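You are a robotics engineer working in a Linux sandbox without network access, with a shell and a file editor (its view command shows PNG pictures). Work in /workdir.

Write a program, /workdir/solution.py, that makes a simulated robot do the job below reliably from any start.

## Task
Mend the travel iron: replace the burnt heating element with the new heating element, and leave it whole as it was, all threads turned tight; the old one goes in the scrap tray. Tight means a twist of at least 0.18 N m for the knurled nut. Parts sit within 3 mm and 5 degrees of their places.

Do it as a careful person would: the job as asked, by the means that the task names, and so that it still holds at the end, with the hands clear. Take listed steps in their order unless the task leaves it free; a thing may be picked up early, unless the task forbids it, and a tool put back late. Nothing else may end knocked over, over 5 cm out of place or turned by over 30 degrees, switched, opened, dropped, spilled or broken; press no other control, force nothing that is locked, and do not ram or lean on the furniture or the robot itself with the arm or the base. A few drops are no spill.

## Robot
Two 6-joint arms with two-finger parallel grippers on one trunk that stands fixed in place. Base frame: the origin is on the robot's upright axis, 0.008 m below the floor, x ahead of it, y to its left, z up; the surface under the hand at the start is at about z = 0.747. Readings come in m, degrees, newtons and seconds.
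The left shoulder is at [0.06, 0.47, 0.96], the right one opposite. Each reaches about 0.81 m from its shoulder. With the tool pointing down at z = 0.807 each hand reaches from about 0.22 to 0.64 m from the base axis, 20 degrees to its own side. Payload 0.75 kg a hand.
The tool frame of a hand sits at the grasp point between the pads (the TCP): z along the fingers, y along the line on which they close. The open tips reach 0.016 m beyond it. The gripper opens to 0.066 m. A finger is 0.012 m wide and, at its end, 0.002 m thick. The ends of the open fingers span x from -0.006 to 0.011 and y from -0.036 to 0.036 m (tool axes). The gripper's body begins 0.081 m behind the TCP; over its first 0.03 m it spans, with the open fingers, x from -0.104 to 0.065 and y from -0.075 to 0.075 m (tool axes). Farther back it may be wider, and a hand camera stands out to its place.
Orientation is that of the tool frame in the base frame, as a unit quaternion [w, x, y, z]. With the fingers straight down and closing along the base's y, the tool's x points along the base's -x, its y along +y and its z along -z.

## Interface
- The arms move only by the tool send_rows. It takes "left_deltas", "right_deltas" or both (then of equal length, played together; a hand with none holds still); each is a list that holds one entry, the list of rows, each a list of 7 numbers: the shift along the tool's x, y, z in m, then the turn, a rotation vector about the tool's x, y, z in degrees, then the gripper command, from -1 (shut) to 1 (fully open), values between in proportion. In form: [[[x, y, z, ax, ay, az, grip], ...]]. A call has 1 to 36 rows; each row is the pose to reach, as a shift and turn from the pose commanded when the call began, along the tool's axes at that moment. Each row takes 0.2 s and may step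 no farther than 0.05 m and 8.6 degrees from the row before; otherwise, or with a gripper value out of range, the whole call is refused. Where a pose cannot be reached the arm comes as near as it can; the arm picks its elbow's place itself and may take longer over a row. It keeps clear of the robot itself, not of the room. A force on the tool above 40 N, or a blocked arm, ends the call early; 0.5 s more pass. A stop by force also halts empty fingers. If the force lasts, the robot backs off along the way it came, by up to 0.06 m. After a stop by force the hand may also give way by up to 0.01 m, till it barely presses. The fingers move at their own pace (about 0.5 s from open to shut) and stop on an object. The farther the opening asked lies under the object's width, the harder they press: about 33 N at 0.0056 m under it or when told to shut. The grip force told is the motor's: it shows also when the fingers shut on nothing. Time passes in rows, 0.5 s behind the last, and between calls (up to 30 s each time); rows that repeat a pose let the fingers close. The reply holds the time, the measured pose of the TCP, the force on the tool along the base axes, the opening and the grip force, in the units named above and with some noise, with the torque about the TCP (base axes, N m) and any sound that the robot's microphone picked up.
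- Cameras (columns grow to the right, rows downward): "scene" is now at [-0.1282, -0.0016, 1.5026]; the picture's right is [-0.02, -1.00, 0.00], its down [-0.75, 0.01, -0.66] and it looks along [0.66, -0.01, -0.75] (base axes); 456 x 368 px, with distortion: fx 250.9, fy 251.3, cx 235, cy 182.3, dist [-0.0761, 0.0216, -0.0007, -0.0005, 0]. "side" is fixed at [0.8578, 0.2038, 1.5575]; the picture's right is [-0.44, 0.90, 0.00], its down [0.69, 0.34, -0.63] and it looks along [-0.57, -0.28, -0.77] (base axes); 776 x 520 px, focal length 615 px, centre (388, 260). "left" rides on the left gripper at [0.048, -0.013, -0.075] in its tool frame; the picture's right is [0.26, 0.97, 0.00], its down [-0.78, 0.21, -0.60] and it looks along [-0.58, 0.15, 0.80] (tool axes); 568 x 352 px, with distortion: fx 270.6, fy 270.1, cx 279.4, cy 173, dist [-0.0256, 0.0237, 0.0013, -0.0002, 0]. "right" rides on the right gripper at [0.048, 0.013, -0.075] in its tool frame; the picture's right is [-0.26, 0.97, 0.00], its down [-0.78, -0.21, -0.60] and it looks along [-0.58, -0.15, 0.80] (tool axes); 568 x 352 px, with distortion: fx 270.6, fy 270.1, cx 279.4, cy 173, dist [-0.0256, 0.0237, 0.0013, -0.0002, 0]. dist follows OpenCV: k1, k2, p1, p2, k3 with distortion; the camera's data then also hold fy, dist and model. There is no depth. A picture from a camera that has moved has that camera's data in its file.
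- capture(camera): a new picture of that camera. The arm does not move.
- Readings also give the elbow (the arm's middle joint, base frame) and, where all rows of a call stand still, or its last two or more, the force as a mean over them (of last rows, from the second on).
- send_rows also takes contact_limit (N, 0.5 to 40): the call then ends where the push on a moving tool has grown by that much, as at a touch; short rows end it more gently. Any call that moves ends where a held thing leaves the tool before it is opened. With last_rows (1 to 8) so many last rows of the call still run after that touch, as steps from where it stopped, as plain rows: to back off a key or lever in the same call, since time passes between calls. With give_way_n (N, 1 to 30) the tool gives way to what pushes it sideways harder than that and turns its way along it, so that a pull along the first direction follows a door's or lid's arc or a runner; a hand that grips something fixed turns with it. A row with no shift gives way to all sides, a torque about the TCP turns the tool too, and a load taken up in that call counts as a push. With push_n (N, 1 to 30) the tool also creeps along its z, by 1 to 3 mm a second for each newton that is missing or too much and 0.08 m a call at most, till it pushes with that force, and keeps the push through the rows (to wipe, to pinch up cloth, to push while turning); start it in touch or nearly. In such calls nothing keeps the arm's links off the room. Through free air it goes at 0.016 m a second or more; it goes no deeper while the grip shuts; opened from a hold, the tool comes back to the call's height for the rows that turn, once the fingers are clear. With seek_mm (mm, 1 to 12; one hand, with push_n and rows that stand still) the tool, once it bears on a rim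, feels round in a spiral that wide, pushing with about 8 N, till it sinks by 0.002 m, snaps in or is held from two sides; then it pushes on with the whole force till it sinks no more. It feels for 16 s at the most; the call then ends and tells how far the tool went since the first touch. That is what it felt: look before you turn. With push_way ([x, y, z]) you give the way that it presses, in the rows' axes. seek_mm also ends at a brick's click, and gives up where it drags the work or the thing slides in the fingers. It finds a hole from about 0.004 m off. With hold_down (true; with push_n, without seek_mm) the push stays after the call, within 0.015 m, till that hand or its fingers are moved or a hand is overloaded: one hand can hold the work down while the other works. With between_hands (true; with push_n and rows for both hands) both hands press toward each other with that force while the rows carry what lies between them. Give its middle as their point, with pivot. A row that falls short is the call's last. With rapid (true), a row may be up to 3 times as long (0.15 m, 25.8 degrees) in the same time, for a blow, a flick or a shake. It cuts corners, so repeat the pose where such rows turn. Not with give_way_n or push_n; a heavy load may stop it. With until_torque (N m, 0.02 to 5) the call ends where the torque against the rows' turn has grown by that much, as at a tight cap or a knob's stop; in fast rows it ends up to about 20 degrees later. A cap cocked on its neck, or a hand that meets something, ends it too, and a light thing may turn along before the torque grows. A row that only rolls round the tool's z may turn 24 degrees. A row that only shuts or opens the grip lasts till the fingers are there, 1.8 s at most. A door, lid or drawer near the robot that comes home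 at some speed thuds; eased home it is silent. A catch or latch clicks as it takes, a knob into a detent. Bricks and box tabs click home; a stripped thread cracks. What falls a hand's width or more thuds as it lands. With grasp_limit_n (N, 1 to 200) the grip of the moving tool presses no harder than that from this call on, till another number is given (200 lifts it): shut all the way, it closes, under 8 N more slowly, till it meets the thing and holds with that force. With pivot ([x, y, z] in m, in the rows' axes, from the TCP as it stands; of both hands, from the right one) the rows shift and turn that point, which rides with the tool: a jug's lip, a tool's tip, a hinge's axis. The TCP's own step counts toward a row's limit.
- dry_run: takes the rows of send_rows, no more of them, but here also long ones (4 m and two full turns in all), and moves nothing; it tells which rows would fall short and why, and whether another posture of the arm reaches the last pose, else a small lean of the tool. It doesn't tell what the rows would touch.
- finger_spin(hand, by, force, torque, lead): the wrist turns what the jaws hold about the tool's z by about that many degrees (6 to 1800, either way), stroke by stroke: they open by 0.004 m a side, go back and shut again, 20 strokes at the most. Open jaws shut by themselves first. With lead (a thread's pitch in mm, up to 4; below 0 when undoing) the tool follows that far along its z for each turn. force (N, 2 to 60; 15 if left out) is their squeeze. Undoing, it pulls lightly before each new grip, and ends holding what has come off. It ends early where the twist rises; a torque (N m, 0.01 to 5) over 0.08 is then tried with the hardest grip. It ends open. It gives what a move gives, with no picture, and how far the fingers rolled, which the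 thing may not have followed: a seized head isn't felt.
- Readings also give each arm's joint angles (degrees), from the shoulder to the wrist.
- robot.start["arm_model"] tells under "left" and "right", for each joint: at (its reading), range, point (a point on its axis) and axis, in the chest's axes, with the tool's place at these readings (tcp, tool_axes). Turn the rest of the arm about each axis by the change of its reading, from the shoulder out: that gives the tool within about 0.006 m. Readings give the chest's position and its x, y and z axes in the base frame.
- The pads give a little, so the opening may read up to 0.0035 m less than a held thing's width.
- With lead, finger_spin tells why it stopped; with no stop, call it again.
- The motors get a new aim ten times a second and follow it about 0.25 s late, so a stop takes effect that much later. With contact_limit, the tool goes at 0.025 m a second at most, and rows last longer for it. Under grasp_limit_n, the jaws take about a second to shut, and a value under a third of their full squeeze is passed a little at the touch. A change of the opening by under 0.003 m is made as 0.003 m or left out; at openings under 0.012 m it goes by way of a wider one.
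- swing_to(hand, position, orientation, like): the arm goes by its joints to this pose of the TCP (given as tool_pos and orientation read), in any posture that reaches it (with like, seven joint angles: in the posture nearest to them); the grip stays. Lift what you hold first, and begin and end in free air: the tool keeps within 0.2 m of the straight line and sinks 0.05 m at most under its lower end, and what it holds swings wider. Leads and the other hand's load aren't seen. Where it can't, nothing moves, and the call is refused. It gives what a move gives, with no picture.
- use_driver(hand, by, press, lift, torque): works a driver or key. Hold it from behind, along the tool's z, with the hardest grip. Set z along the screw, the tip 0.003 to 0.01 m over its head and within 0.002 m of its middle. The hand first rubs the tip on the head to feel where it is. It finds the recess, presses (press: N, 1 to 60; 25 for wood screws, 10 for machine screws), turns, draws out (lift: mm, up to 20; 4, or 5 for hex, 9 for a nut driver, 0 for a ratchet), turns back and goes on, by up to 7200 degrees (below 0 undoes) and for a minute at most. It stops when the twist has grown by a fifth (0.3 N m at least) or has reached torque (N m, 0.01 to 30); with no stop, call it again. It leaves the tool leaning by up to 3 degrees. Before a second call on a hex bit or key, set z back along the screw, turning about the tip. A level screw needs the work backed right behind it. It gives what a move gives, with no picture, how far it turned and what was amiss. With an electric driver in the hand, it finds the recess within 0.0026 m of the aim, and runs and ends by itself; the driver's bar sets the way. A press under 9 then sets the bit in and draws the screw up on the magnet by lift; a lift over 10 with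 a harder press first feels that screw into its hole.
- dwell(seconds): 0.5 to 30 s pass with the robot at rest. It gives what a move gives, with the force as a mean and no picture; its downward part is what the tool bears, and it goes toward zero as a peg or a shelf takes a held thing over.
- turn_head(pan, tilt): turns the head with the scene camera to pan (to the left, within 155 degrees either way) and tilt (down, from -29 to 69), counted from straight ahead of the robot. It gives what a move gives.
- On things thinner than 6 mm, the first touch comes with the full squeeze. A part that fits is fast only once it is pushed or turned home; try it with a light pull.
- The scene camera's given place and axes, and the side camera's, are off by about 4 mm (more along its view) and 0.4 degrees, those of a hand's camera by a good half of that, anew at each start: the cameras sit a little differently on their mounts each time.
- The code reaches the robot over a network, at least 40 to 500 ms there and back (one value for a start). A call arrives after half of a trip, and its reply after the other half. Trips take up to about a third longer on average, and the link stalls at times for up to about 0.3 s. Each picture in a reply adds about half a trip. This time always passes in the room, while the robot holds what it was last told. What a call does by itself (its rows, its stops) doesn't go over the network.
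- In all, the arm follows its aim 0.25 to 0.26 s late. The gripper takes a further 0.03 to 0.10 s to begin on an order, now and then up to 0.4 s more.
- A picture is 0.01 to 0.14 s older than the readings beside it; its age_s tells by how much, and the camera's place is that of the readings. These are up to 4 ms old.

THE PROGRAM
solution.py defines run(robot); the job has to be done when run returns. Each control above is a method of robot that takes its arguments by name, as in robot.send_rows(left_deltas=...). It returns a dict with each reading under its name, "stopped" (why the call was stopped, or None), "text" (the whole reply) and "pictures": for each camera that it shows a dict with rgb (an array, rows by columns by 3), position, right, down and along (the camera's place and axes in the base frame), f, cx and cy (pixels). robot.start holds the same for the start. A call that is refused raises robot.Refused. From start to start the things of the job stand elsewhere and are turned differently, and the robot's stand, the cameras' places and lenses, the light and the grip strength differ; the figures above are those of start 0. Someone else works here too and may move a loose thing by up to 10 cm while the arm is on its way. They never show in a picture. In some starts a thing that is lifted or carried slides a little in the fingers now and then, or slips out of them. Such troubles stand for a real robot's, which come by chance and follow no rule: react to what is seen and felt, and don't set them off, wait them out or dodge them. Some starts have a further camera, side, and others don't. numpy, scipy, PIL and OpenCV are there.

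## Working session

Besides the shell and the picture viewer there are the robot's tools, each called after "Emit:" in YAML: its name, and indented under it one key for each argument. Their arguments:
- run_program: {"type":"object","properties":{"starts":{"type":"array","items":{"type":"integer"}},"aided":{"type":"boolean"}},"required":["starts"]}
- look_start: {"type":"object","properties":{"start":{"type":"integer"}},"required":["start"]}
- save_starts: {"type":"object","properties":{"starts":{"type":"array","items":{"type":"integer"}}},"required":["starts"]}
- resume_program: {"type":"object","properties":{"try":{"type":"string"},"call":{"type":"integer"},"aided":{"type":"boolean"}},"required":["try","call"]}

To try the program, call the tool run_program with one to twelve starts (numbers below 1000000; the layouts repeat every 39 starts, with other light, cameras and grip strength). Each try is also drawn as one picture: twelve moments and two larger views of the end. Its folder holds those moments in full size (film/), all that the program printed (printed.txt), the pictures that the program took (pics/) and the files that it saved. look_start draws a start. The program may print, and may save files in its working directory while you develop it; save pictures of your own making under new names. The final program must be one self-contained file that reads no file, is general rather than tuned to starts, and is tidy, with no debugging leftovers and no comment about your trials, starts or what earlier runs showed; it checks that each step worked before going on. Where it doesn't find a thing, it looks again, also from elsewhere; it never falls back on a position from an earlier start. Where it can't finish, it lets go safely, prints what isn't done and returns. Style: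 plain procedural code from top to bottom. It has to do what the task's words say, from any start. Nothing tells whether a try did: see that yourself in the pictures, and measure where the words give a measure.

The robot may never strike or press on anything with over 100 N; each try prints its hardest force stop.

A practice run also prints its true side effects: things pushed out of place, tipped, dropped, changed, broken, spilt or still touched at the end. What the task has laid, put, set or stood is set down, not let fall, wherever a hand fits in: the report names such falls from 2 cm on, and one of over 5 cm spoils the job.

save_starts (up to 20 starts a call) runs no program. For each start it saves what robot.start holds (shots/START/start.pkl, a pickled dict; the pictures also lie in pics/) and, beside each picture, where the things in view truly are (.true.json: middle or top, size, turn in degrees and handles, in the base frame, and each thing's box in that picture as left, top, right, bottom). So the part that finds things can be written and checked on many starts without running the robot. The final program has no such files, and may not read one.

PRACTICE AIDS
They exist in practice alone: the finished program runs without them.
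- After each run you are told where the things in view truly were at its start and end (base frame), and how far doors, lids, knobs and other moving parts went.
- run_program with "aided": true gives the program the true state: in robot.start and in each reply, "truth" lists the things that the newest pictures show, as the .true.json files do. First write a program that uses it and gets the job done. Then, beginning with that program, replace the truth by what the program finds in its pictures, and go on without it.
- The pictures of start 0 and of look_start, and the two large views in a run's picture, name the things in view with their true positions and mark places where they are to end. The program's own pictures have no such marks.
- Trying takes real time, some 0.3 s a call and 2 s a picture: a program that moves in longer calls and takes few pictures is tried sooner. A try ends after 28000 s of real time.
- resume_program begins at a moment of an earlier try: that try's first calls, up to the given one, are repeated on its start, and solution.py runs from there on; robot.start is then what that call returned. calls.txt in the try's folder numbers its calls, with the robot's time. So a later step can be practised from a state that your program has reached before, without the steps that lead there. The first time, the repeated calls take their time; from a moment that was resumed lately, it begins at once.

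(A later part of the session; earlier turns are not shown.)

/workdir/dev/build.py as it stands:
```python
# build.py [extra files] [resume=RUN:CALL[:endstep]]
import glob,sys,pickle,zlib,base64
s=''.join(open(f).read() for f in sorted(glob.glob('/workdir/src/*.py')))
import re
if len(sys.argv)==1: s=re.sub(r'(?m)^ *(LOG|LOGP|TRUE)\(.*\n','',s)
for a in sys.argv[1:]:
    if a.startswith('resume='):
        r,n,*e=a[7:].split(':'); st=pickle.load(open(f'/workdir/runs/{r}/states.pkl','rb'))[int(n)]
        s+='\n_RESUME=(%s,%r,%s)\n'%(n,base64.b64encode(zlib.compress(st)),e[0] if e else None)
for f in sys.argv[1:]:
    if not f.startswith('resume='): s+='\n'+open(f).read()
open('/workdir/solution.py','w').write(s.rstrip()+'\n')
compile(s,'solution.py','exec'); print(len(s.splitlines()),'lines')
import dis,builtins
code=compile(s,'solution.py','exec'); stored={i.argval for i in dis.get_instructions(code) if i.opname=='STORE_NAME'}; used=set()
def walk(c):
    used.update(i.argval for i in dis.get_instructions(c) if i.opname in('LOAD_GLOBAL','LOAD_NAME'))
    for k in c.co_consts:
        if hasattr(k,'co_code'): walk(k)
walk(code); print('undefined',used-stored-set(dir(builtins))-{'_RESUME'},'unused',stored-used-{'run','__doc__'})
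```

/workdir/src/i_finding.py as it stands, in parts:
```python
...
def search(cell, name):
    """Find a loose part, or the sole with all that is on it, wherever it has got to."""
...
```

Emit:
run_program:
  starts: [844,845,846,847,848,849,850,851,852,853,854,855]

```text
start 844: the program ran to its end; ended at 1378 s after 618 calls; force stops 0; side effects: none; picture: runs/049_start844/film.png
truly, at the start (base frame, m): travel iron sole plate middle [0.403, -0.117, 0.773], turned -77.0 degrees; new heating element middle [0.353, -0.448, 0.764], turned 38.0 degrees; travel iron hood middle [0.403, -0.117, 0.773], turned -77.0 degrees; knurled nut middle [0.399, -0.1, 0.793], turned -77.0 degrees; travel iron handle middle [0.4, -0.105, 0.82], turned -77.0 degrees; scrap top [0.345, 0.22, 0.75], turned -120.0 degrees; scrap tray middle [0.345, 0.22, 0.75], turned -120.0 degrees; spares tray middle [0.309, -0.406, 0.751], turned -90.0 degrees
truly, at the end (base frame, m): travel iron sole plate middle [0.398, -0.118, 0.773], turned -78.0 degrees; new heating element middle [0.398, -0.113, 0.763], turned -78.0 degrees; travel iron hood middle [0.398, -0.118, 0.773], turned -78.0 degrees; knurled nut middle [0.395, -0.101, 0.793], turned -10.0 degrees; travel iron handle middle [0.396, -0.105, 0.82], turned -78.0 degrees; burnt heating element middle [0.346, 0.219, 0.757], turned -119.0 degrees; scrap top [0.347, 0.219, 0.75], turned -120.0 degrees; spares tray middle [0.308, -0.406, 0.751], turned -90.0 degrees; small orange t-shirt middle [0.589, 0.478, 0.78], its own corners (two of the hem, then the upper outer ends) [[0.506, 0.472, 0.751], [0.575, 0.483, 0.75], [0.622, 0.369, 0.749], [0.541, 0.558, 0.749]], the middle of its top edge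 [0.662, 0.442, 0.753], 20% lying open
The nut is tight: 0.37 N m at the wrist.
The iron is mended.

start 845: the program ran to its end; ended at 1314 s after 636 calls; force stops 0; side effects: none; picture: runs/049_start845/film.png
truly, at the start (base frame, m): travel iron sole plate middle [0.364, 0.113, 0.757], turned -158.0 degrees; new heating element middle [0.364, -0.117, 0.749], turned 54.0 degrees; travel iron hood middle [0.364, 0.113, 0.758], turned -158.0 degrees; knurled nut middle [0.379, 0.12, 0.778], turned -116.0 degrees; travel iron handle middle [0.375, 0.118, 0.801], turned -158.0 degrees; scrap top [0.434, 0.357, 0.736], turned -107.0 degrees; spares tray middle [0.31, -0.188, 0.737], turned -95.0 degrees; scrap tray middle [0.434, 0.357, 0.736], turned -107.0 degrees
truly, at the end (base frame, m): travel iron sole plate middle [0.362, 0.117, 0.757], turned -156.0 degrees; new heating element middle [0.366, 0.118, 0.748], turned -156.0 degrees; travel iron hood middle [0.362, 0.117, 0.758], turned -156.0 degrees; knurled nut middle [0.377, 0.123, 0.776], turned 16.0 degrees; travel iron handle middle [0.373, 0.122, 0.801], turned -156.0 degrees; burnt heating element middle [0.434, 0.36, 0.742], turned -107.0 degrees; scrap top [0.433, 0.358, 0.736], turned -107.0 degrees; scrap tray middle [0.433, 0.358, 0.736], turned -107.0 degrees
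The nut is tight: 0.45 N m at the wrist.
The iron is mended.

start 846: the program ran to its end; ended at 1207 s after 589 calls; force stops 0; side effects: none; picture: runs/049_start846/film.png
truly, at the start (base frame, m): travel iron sole plate middle [0.38, -0.107, 0.776], turned -106.0 degrees; new heating element middle [0.313, -0.402, 0.768], turned -81.0 degrees; travel iron hood middle [0.38, -0.107, 0.776], turned -106.0 degrees; knurled nut middle [0.385, -0.091, 0.796], turned -106.0 degrees; travel iron handle middle [0.383, -0.095, 0.822], turned -106.0 degrees; scrap top [0.445, 0.12, 0.753], turned -83.0 degrees; scrap tray middle [0.445, 0.12, 0.754], turned -83.0 degrees; spares tray middle [0.308, -0.342, 0.755], turned -130.0 degrees
truly, at the end (base frame, m): travel iron sole plate middle [0.384, -0.109, 0.776], turned -106.0 degrees; new heating element middle [0.386, -0.104, 0.766], turned -106.0 degrees; travel iron hood middle [0.385, -0.109, 0.776], turned -106.0 degrees; knurled nut middle [0.389, -0.093, 0.796], turned -180.0 degrees; travel iron handle middle [0.388, -0.097, 0.822], turned -106.0 degrees; burnt heating element middle [0.445, 0.117, 0.76], turned -83.0 degrees; scrap top [0.445, 0.12, 0.753], turned -83.0 degrees; spares tray middle [0.306, -0.341, 0.755], turned -130.0 degrees
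The nut is tight: 0.41 N m at the wrist.
The iron is mended.

start 847: the program ran to its end; ended at 1474 s after 688 calls; force stops 0; side effects: none; picture: runs/049_start847/film.png
truly, at the start (base frame, m): travel iron sole plate middle [0.307, 0.122, 0.772], turned -114.0 degrees; new heating element middle [0.433, -0.071, 0.765], turned -122.0 degrees; travel iron hood middle [0.307, 0.122, 0.773], turned -114.0 degrees; knurled nut middle [0.313, 0.137, 0.791], turned 35.0 degrees; travel iron handle middle [0.311, 0.133, 0.815], turned -114.0 degrees; scrap top [0.375, 0.359, 0.752], turned -70.0 degrees; spares tray middle [0.406, -0.087, 0.753], turned -76.0 degrees; scrap tray middle [0.375, 0.359, 0.753], turned -70.0 degrees; small orange t-shirt middle [0.428, 0.788, 0.781], its own corners (two of the hem, then the upper outer ends) [[0.349, 0.76, 0.752], [0.414, 0.789, 0.751], [0.49, 0.692, 0.751], [0.36, 0.851, 0.751]], the middle of its top edge [0.508, 0.774, 0.755], 20% lying open
truly, at the end (base frame, m): travel iron sole plate middle [0.309, 0.127, 0.772], turned -116.0 degrees; new heating element middle [0.311, 0.131, 0.763], turned -115.0 degrees; travel iron hood middle [0.309, 0.126, 0.773], turned -116.0 degrees; knurled nut middle [0.316, 0.141, 0.791], turned -148.0 degrees; travel iron handle middle [0.314, 0.137, 0.815], turned -116.0 degrees; burnt heating element middle [0.372, 0.358, 0.759], turned -69.0 degrees; scrap top [0.373, 0.359, 0.752], turned -69.0 degrees; small orange t-shirt middle [0.428, 0.788, 0.781], its own corners (two of the hem, then the upper outer ends) [[0.349, 0.76, 0.752], [0.414, 0.789, 0.751], [0.49, 0.692, 0.751], [0.36, 0.851, 0.751]], the middle of its top edge [0.508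, 0.774, 0.755], 20% lying open; scrap tray middle [0.373, 0.359, 0.753], turned -69.0 degrees; ironing tub middle [0.514, 0.79, 0.784], turned -81.0 degrees; small orange t-shirt middle [0.601, 0.803, 0.781], its own corners (two of the hem, then the upper outer ends) [[0.573, 0.789, 0.751], [0.601, 0.785, 0.751], [0.678, 0.73, 0.751], [0.571, 0.899, 0.751]], the middle of its top edge [0.638, 0.838, 0.752], 20% lying open
While fitting the new element: stopped in row 8 (right hand): the held thing left the tool; the commanded pose is now the measured one
While fitting the hood: stopped in row 6 (left hand): the held thing left the tool; the commanded pose is now the measured one
The nut is tight: 0.42 N m at the wrist.
The iron is mended.

start 848: the program ran to its end; ended at 1241 s after 643 calls; force stops 0; side effects: none; picture: runs/049_start848/film.png
truly, at the start (base frame, m): travel iron sole plate middle [0.405, 0.073, 0.771], turned -71.0 degrees; new heating element middle [0.55, -0.293, 0.762], turned 39.0 degrees; travel iron hood middle [0.405, 0.073, 0.771], turned -71.0 degrees; knurled nut middle [0.4, 0.09, 0.793], turned 170.0 degrees; travel iron handle middle [0.401, 0.085, 0.818], turned -71.0 degrees; scrap top [0.315, 0.287, 0.747], turned -92.0 degrees; scrap tray middle [0.315, 0.287, 0.748], turned -92.0 degrees; spares tray middle [0.467, -0.26, 0.749], turned -51.0 degrees
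truly, at the end (base frame, m): travel iron sole plate middle [0.396, 0.083, 0.771], turned -69.0 degrees; new heating element middle [0.395, 0.087, 0.761], turned -69.0 degrees; travel iron hood middle [0.396, 0.082, 0.771], turned -69.0 degrees; knurled nut middle [0.39, 0.099, 0.791], turned -54.0 degrees; travel iron handle middle [0.392, 0.095, 0.818], turned -69.0 degrees; burnt heating element middle [0.313, 0.272, 0.754], turned -92.0 degrees; scrap top [0.315, 0.287, 0.747], turned -92.0 degrees; small orange t-shirt middle [0.484, 0.623, 0.777], its own corners (two of the hem, then the upper outer ends) [[0.407, 0.59, 0.748], [0.469, 0.623, 0.747], [0.551, 0.531, 0.747], [0.412, 0.682, 0.747]], the middle of its top edge [0.565, 0.613, 0.751], 20% lying open; ironing tub middle [0.569, 0.629, 0.781], turned -77.0 degrees; scrap tray middle [0.315, 0.287, 0.748], turned -92.0 degrees; small orange t-shirt middle [0.655, 0.647, 0.777], its own corners (two of the hem, then the upper outer ends) [[0.628, 0.632, 0.747], [0.656, 0.629, 0.747], [0.737, 0.578, 0.747], [0.62, 0.742, 0.747]], the middle of its top edge [0.69, 0.685, 0.748], 20% lying open
While undoing the nut: stopped in row 5 (left hand): the held thing left the tool; the commanded pose is now the measured one
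While putting the burnt element in the scrap tray: stopped in row 13 (left hand): the held thing left the tool; the commanded pose is now the measured one
While fitting the new element: stopped in row 8 (left hand): the held thing left the tool; the commanded pose is now the measured one
The nut is tight: 0.42 N m at the wrist.
The iron is mended.

start 849: the program ran to its end; ended at 1352 s after 662 calls; force stops 0; side effects: none; picture: runs/049_start849/film.png
truly, at the start (base frame, m): travel iron sole plate middle [0.406, -0.132, 0.765], turned -125.0 degrees; new heating element middle [0.244, -0.299, 0.755], turned 180.0 degrees; travel iron hood middle [0.406, -0.132, 0.765], turned -125.0 degrees; knurled nut middle [0.416, -0.117, 0.787], turned 162.0 degrees; travel iron handle middle [0.413, -0.121, 0.814], turned -125.0 degrees; scrap top [0.455, 0.16, 0.74], turned -146.0 degrees; scrap tray middle [0.455, 0.16, 0.741], turned -146.0 degrees; spares tray middle [0.156, -0.335, 0.741], turned -130.0 degrees
truly, at the end (base frame, m): travel iron sole plate middle [0.404, -0.136, 0.765], turned -126.0 degrees; new heating element middle [0.408, -0.132, 0.754], turned -126.0 degrees; travel iron hood middle [0.404, -0.135, 0.765], turned -126.0 degrees; knurled nut middle [0.415, -0.121, 0.786], turned 53.0 degrees; travel iron handle middle [0.412, -0.125, 0.814], turned -126.0 degrees; burnt heating element middle [0.455, 0.163, 0.748], turned 34.0 degrees; scrap top [0.454, 0.16, 0.74], turned -146.0 degrees; spares tray middle [0.156, -0.334, 0.741], turned -130.0 degrees
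While putting the burnt element in the scrap tray: stopped in row 15 (right hand): the held thing left the tool; the commanded pose is now the measured one
While putting the burnt element in the scrap tray: stopped in row 8 (left hand): the held thing left the tool; the commanded pose is now the measured one
The nut is tight: 0.51 N m at the wrist.
The iron is mended.

start 850: the program ran to its end; ended at 1281 s after 607 calls; force stops 0; side effects: none; picture: runs/049_start850/film.png
truly, at the start (base frame, m): travel iron sole plate middle [0.322, 0.102, 0.772], turned -60.0 degrees; new heating element middle [0.429, -0.094, 0.765], turned -59.0 degrees; travel iron hood middle [0.322, 0.102, 0.773], turned -60.0 degrees; knurled nut middle [0.313, 0.116, 0.793], turned 49.0 degrees; travel iron handle middle [0.316, 0.112, 0.817], turned -60.0 degrees; scrap top [0.27, 0.401, 0.75], turned -90.0 degrees; scrap tray middle [0.27, 0.401, 0.751], turned -90.0 degrees; spares tray middle [0.434, -0.135, 0.752], turned -96.0 degrees
truly, at the end (base frame, m): travel iron sole plate middle [0.316, 0.104, 0.772], turned -59.0 degrees; new heating element middle [0.314, 0.108, 0.763], turned -59.0 degrees; travel iron hood middle [0.317, 0.104, 0.773], turned -59.0 degrees; knurled nut middle [0.308, 0.118, 0.792], turned 27.0 degrees; travel iron handle middle [0.31, 0.115, 0.817], turned -59.0 degrees; burnt heating element middle [0.267, 0.399, 0.757], turned -90.0 degrees; scrap top [0.27, 0.401, 0.75], turned -90.0 degrees; small orange t-shirt middle [0.421, 0.744, 0.78], its own corners (two of the hem, then the upper outer ends) [[0.344, 0.711, 0.751], [0.406, 0.744, 0.75], [0.488, 0.652, 0.75], [0.349, 0.803, 0.75]], the middle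 of its top edge [0.502, 0.735, 0.754], 20% lying open; scrap tray middle [0.27, 0.401, 0.751], turned -90.0 degrees; ironing tub middle [0.506, 0.751, 0.787], turned -77.0 degrees; small orange t-shirt middle [0.592, 0.768, 0.78], its own corners (two of the hem, then the upper outer ends) [[0.565, 0.753, 0.75], [0.593, 0.751, 0.75], [0.674, 0.7, 0.75], [0.557, 0.863, 0.75]], the middle of its top edge [0.628, 0.806, 0.751], 20% lying open
The nut is tight: 0.42 N m at the wrist.
The iron is mended.

start 851: the program ran to its end; ended at 1559 s after 672 calls; force stops 0; side effects: none; picture: runs/049_start851/film.png
truly, at the start (base frame, m): travel iron sole plate middle [0.489, -0.077, 0.76], turned -80.0 degrees; new heating element middle [0.411, -0.302, 0.753], turned 149.0 degrees; travel iron hood middle [0.489, -0.077, 0.761], turned -80.0 degrees; knurled nut middle [0.487, -0.062, 0.78], turned -93.0 degrees; travel iron handle middle [0.487, -0.066, 0.803], turned -80.0 degrees; scrap top [0.434, 0.151, 0.74], turned -103.0 degrees; scrap tray middle [0.434, 0.151, 0.74], turned -103.0 degrees; spares tray middle [0.384, -0.313, 0.741], turned -98.0 degrees
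truly, at the end (base frame, m): travel iron sole plate middle [0.489, -0.093, 0.76], turned -76.0 degrees; new heating element middle [0.488, -0.088, 0.751], turned -76.0 degrees; travel iron hood middle [0.489, -0.092, 0.761], turned -76.0 degrees; knurled nut middle [0.485, -0.077, 0.779], turned -40.0 degrees; travel iron handle middle [0.486, -0.081, 0.803], turned -76.0 degrees; burnt heating element middle [0.431, 0.151, 0.746], turned -103.0 degrees; scrap top [0.434, 0.151, 0.74], turned -104.0 degrees; spares tray middle [0.384, -0.313, 0.741], turned -98.0 degrees; small orange t-shirt middle [0.604, 0.525, 0.769], its own corners (two of the hem, then the upper outer ends) [[0.52, 0.516, 0.74], [0.589, 0.53, 0.739], [0.642, 0.418, 0.739], [0.551, 0.603, 0.739]], the middle of its top edge [0.678, 0.494, 0.743], 20% lying open
While measuring the arms against the iron: the iron is not where it was
The nut is tight: 0.36 N m at the wrist.
The iron is mended.

start 852: the program ran to its end; ended at 1173 s after 569 calls; force stops 0; side effects: none; picture: runs/049_start852/film.png
truly, at the start (base frame, m): travel iron sole plate middle [0.413, -0.016, 0.763], turned -103.0 degrees; new heating element middle [0.415, -0.363, 0.753], turned 70.0 degrees; travel iron hood middle [0.413, -0.016, 0.763], turned -103.0 degrees; knurled nut middle [0.417, 0.001, 0.786], turned -173.0 degrees; travel iron handle middle [0.416, -0.003, 0.813], turned -103.0 degrees; scrap top [0.391, 0.25, 0.738], turned -77.0 degrees; scrap tray middle [0.391, 0.25, 0.738], turned -77.0 degrees; spares tray middle [0.45, -0.313, 0.739], turned -112.0 degrees
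truly, at the end (base frame, m): travel iron sole plate middle [0.407, -0.027, 0.763], turned -103.0 degrees; new heating element middle [0.408, -0.022, 0.752], turned -103.0 degrees; travel iron hood middle [0.407, -0.028, 0.763], turned -103.0 degrees; knurled nut middle [0.411, -0.009, 0.785], turned 135.0 degrees; travel iron handle middle [0.41, -0.014, 0.813], turned -103.0 degrees; burnt heating element middle [0.388, 0.248, 0.745], turned -78.0 degrees; scrap top [0.391, 0.25, 0.738], turned -77.0 degrees; small orange t-shirt middle [0.489, 0.61, 0.768], its own corners (two of the hem, then the upper outer ends) [[0.41, 0.583, 0.739], [0.474, 0.611, 0.738], [0.549, 0.513, 0.737], [0.422, 0.674, 0.737]], the middle of its top edge [0.569, 0.595, 0.741], 20% lying open; ironing tub middle [0.574, 0.61, 0.774], turned -81.0 degrees; spares tray middle [0.45, -0.313, 0.739], turned -112.0 degrees; small orange t-shirt middle [0.662, 0.622, 0.768], its own corners (two of the hem, then the upper outer ends) [[0.634, 0.609, 0.738], [0.661, 0.604, 0.737], [0.738, 0.548, 0.737], [0.634, 0.719, 0.738]], the middle of its top edge [0.7, 0.657, 0.738], 20% lying open; scrap tray middle [0.391, 0.25, 0.738], turned -77.0 degrees
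The nut is tight: 0.31 N m at the wrist.
The iron is mended.

start 853: the program ran to its end; ended at 1285 s after 594 calls; force stops 0; side effects: none; picture: runs/049_start853/film.png
truly, at the start (base frame, m): travel iron sole plate middle [0.335, -0.008, 0.76], turned -149.0 degrees; new heating element middle [0.31, -0.314, 0.754], turned -74.0 degrees; travel iron hood middle [0.335, -0.008, 0.761], turned -149.0 degrees; knurled nut middle [0.349, 0.0, 0.78], turned -68.0 degrees; travel iron handle middle [0.345, -0.002, 0.803], turned -149.0 degrees; scrap top [0.298, 0.208, 0.74], turned -88.0 degrees; scrap tray middle [0.298, 0.208, 0.74], turned -88.0 degrees; spares tray middle [0.288, -0.36, 0.741], turned -91.0 degrees; small orange t-shirt middle [0.549, 0.494, 0.769], its own corners (two of the hem, then the upper outer ends) [[0.466, 0.487, 0.74], [0.535, 0.499, 0.739], [0.585, 0.386, 0.739], [0.499, 0.573, 0.739]], the middle of its top edge [0.623, 0.461, 0.743], 20% lying open
truly, at the end (base frame, m): travel iron sole plate middle [0.337, -0.01, 0.76], turned -148.0 degrees; new heating element middle [0.341, -0.008, 0.751], turned -149.0 degrees; travel iron hood middle [0.337, -0.01, 0.761], turned -149.0 degrees; knurled nut middle [0.351, -0.002, 0.779], turned -59.0 degrees; travel iron handle middle [0.347, -0.004, 0.803], turned -148.0 degrees; burnt heating element middle [0.295, 0.208, 0.746], turned -88.0 degrees; scrap top [0.298, 0.208, 0.74], turned -88.0 degrees; spares tray middle [0.288, -0.359, 0.741], turned -91.0 degrees; small orange t-shirt middle [0.549, 0.494, 0.769], its own corners (two of the hem, then the upper outer ends) [[0.466, 0.487, 0.74], [0.535, 0.499, 0.739], [0.585, 0.386,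 0.739], [0.499, 0.573, 0.739]], the middle of its top edge [0.623, 0.461, 0.743], 20% lying open; ironing tub middle [0.632, 0.475, 0.771], turned -95.0 degrees
The nut is tight: 0.39 N m at the wrist.
The iron is mended.

start 854: the program ran to its end; ended at 1204 s after 629 calls; force stops 0; side effects: none; picture: runs/049_start854/film.png
truly, at the start (base frame, m): travel iron sole plate middle [0.426, 0.026, 0.775], turned -109.0 degrees; new heating element middle [0.354, -0.173, 0.766], turned -145.0 degrees; travel iron hood middle [0.426, 0.026, 0.776], turned -109.0 degrees; knurled nut middle [0.432, 0.041, 0.795], turned 77.0 degrees; travel iron handle middle [0.43, 0.037, 0.818], turned -109.0 degrees; scrap top [0.373, 0.266, 0.755], turned -64.0 degrees; scrap tray middle [0.373, 0.266, 0.756], turned -64.0 degrees; spares tray middle [0.403, -0.275, 0.756], turned -86.0 degrees; small orange t-shirt middle [0.531, 0.596, 0.784], its own corners (two of the hem, then the upper outer ends) [[0.449, 0.577, 0.755], [0.516, 0.598, 0.754], [0.58, 0.493, 0.753], [0.471, 0.667, 0.753]], the middle of its top edge [0.609, 0.572, 0.757], 20% lying open
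truly, at the end (base frame, m): travel iron sole plate middle [0.432, 0.019, 0.775], turned -109.0 degrees; new heating element middle [0.433, 0.023, 0.766], turned -110.0 degrees; travel iron hood middle [0.432, 0.019, 0.776], turned -110.0 degrees; knurled nut middle [0.437, 0.034, 0.794], turned -126.0 degrees; travel iron handle middle [0.436, 0.03, 0.818], turned -109.0 degrees; burnt heating element middle [0.371, 0.264, 0.761], turned -65.0 degrees; scrap top [0.373, 0.266, 0.755], turned -64.0 degrees; small orange t-shirt middle [0.531, 0.596, 0.784], its own corners (two of the hem, then the upper outer ends) [[0.449, 0.577, 0.755], [0.516, 0.598, 0.754], [0.58, 0.493, 0.753], [0.471, 0.667, 0.753]], the middle of its top edge [0.609, 0.572, 0.757], 20% lying open; ironing tub middle [0.616, 0.587, 0.787], turned -88.0 degrees; spares tray middle [0.403, -0.275, 0.756], turned -86.0 degrees; scrap tray middle [0.373, 0.266, 0.756], turned -64.0 degrees
While lifting the hood off: stopped in row 10 (left hand): the held thing left the tool; the commanded pose is now the measured one
While fitting the new element: stopped in row 7 (left hand): the held thing left the tool; the commanded pose is now the measured one
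The nut is tight: 0.47 N m at the wrist.
The iron is mended.

start 855: the program ran to its end; ended at 1409 s after 626 calls; force stops 0; side effects: none; picture: runs/049_start855/film.png
truly, at the start (base frame, m): travel iron sole plate middle [0.482, 0.089, 0.768], turned -134.0 degrees; new heating element middle [0.398, -0.217, 0.759], turned -84.0 degrees; travel iron hood middle [0.482, 0.089, 0.769], turned -134.0 degrees; knurled nut middle [0.495, 0.102, 0.789], turned -134.0 degrees; travel iron handle middle [0.491, 0.098, 0.817], turned -134.0 degrees; scrap top [0.428, 0.445, 0.744], turned -126.0 degrees; spares tray middle [0.427, -0.188, 0.745], turned -95.0 degrees; scrap tray middle [0.428, 0.445, 0.745], turned -126.0 degrees
truly, at the end (base frame, m): travel iron sole plate middle [0.484, 0.09, 0.768], turned -135.0 degrees; new heating element middle [0.487, 0.094, 0.758], turned -135.0 degrees; travel iron hood middle [0.484, 0.09, 0.769], turned -135.0 degrees; knurled nut middle [0.497, 0.103, 0.789], turned 68.0 degrees; travel iron handle middle [0.493, 0.099, 0.817], turned -135.0 degrees; burnt heating element middle [0.428, 0.448, 0.751], turned -126.0 degrees; scrap top [0.428, 0.445, 0.744], turned -126.0 degrees; scrap tray middle [0.428, 0.445, 0.745], turned -126.0 degrees; small orange t-shirt middle [0.561, 0.723, 0.773], its own corners (two of the hem, then the upper outer ends) [[0.479, 0.705, 0.745], [0.546, 0.726, 0.744], [0.61, 0.62, 0.743], [0.501, 0.795, 0.743]], the middle of its top edge [0.638, 0.699, 0.747], 20% lying open
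The nut is tight: 0.39 N m at the wrist.
The iron is mended.
```

```bash
cd /workdir && ls runs/049_start852 | head; python3 - <<'EOF'
import glob,re,numpy as np
for f in sorted(glob.glob('runs/04[3-8]*/trace.txt')):
    L=open(f).read().splitlines()
    w=[i for i,l in enumerate(L) if 'CASE wring' in l]
    if not w: continue
    s=[i for i,l in enumerate(L) if 'STEP' in l and 'tighten' in l][0]
    rows=[(i,float(re.search(r'q5 (\S+)',l)[1]),float(re.search(r'Mz (\S+)',l)[1]),float(re.search(r'op(\S+)',l)[1]),'STOP' in l) for i,l in enumerate(L) if ' Mz ' in l]
    free=[b[2] for a,b in zip(rows,rows[1:]) if s<b[0]<w[-1] and abs(a[1]-b[1])>250 and b[3]<30 and not b[4]]
    seq=[]
    for r in rows:
        if r[0]>w[-1]:
            if r[3]>32: break
            seq.append(r[2])
    top=np.convolve(seq,[.5,.5]).max()
    print(f.split('/')[1][:3],f.split('start')[1][:3],'w%d'%len(w),'free %.2f top %.2f net %.2f'%(np.median(free) if free else -1,top,top-np.median(free)), ' '.join('%d'%round(x*100) for x in seq) if top-np.median(free)<0.27 else '')
EOF
```

```text
calls.txt
film
film.png
pics
printed.txt
solution.py
043 797 w2 free 0.08 top 0.40 net 0.32 
043 798 w1 free 0.03 top 0.32 net 0.29 
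043 799 w1 free 0.06 top 0.38 net 0.32 
043 800 w2 free 0.09 top 0.53 net 0.44 
043 801 w2 free 0.10 top 0.38 net 0.28 
043 802 w1 free 0.03 top 0.46 net 0.43 
043 803 w3 free 0.07 top 0.38 net 0.30 
043 804 w2 free 0.05 top 0.40 net 0.35 
043 805 w1 free 0.07 top 0.42 net 0.35 
043 818 w1 free 0.04 top 0.36 net 0.32 
044 807 w1 free 0.08 top 0.37 net 0.29 
044 808 w1 free 0.04 top 0.42 net 0.38 
044 809 w2 free 0.06 top 0.43 net 0.38 
044 810 w1 free 0.08 top 0.41 net 0.33 
044 811 w2 free 0.06 top 0.41 net 0.35 
044 812 w4 free 0.04 top 0.36 net 0.33 
044 813 w2 free 0.05 top 0.41 net 0.36 
044 814 w1 free 0.07 top 0.38 net 0.30 
044 815 w1 free 0.04 top 0.38 net 0.34 
044 816 w2 free 0.04 top 0.43 net 0.39 
044 817 w1 free 0.04 top 0.37 net 0.33 
045 806 w1 free 0.09 top 0.35 net 0.26 -4 22 28 36 34 27
045 812 w1 free 0.04 top 0.36 net 0.32 
045 819 w1 free 0.05 top 0.38 net 0.33 
045 820 w3 free 0.06 top 0.38 net 0.32 
045 821 w1 free 0.07 top 0.40 net 0.33 
045 822 w2 free 0.05 top 0.34 net 0.29 
045 823 w2 free 0.07 top 0.39 net 0.32 
045 824 w1 free 0.07 top 0.36 net 0.29 
045 825 w2 free 0.08 top 0.50 net 0.42 
045 826 w1 free 0.08 top 0.38 net 0.30 
046 820 w3 free 0.05 top 0.35 net 0.30 
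046 822 w6 free 0.06 top 0.46 net 0.40 
046 827 w1 free 0.10 top 0.47 net 0.37 
046 828 w3 free 0.08 top 0.48 net 0.40 
046 829 w1 free 0.11 top 0.47 net 0.36 
046 830 w1 free 0.07 top 0.34 net 0.27 
046 831 w2 free 0.06 top 0.34 net 0.28 
047 812 w2 free 0.05 top 0.44 net 0.39 
048 832 w2 free 0.06 top 0.43 net 0.37 
048 833 w1 free 0.08 top 0.43 net 0.35 
048 834 w2 free 0.06 top 0.38 net 0.33 
048 835 w1 free 0.04 top 0.39 net 0.35 
048 836 w1 free 0.11 top 0.40 net 0.29 
048 837 w3 free 0.06 top 0.45 net 0.39 
048 838 w1 free 0.04 top 0.41 net 0.37 
048 839 w1 free 0.08 top 0.46 net 0.38 
048 840 w1 free 0.06 top 0.43 net 0.37 
048 841 w1 free 0.05 top 0.41 net 0.36 
048 842 w1 free 0.07 top 0.34 net 0.27 
048 843 w1 free 0.10 top 0.48 net 0.39 
```

View /workdir/runs/049_start848/film.png

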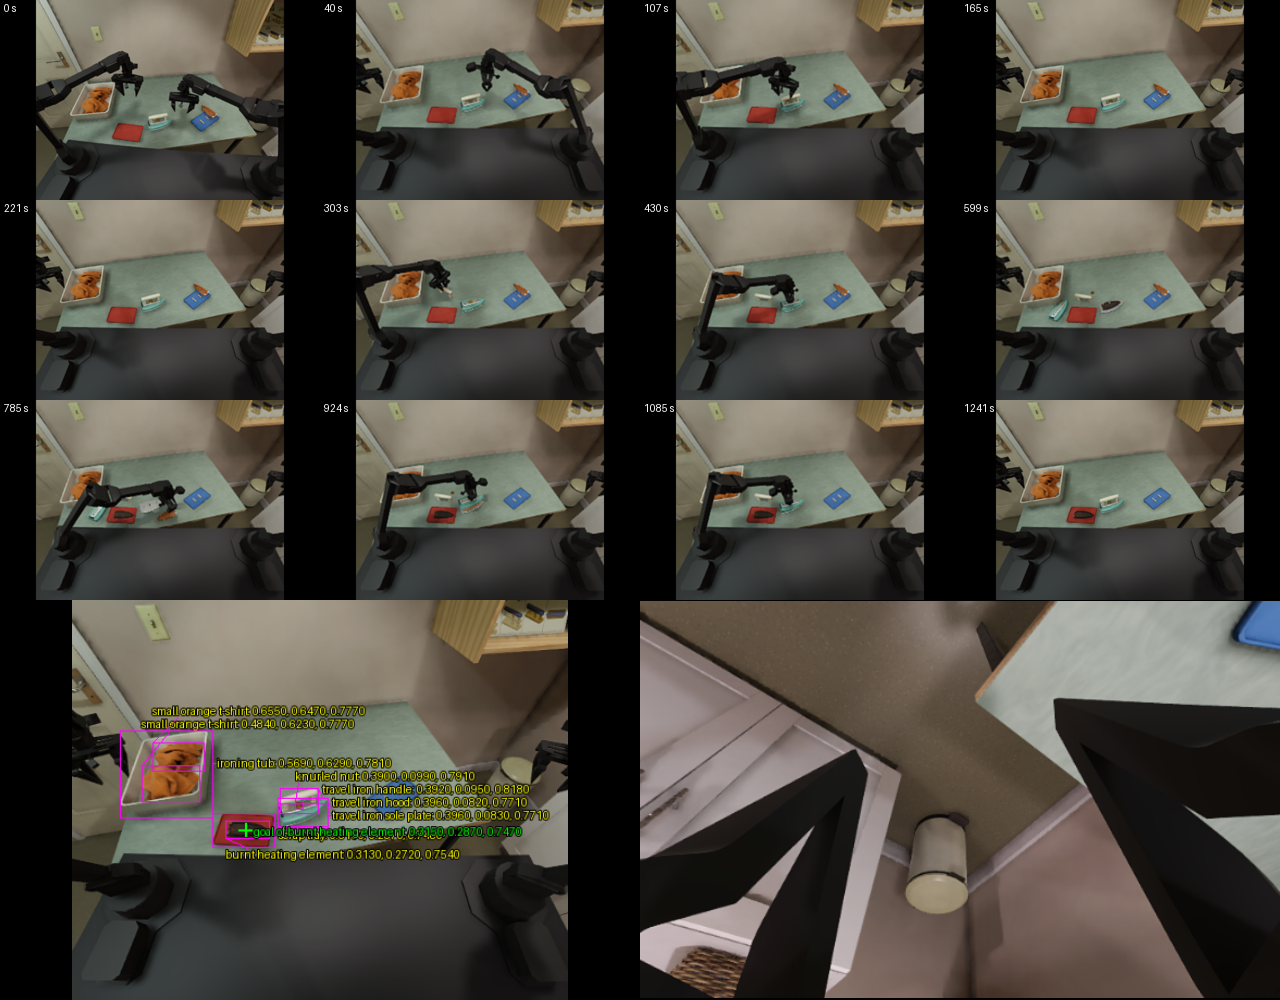

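```bash
cd /workdir && python3 dev/build.py dev/trace.py; df -h /workdir | tail -1; du -sh runs
```

```text
1783 lines
undefined set() unused set()
/dev/vda        252G  8.3G   73G  11% /
6.2G	runs
```

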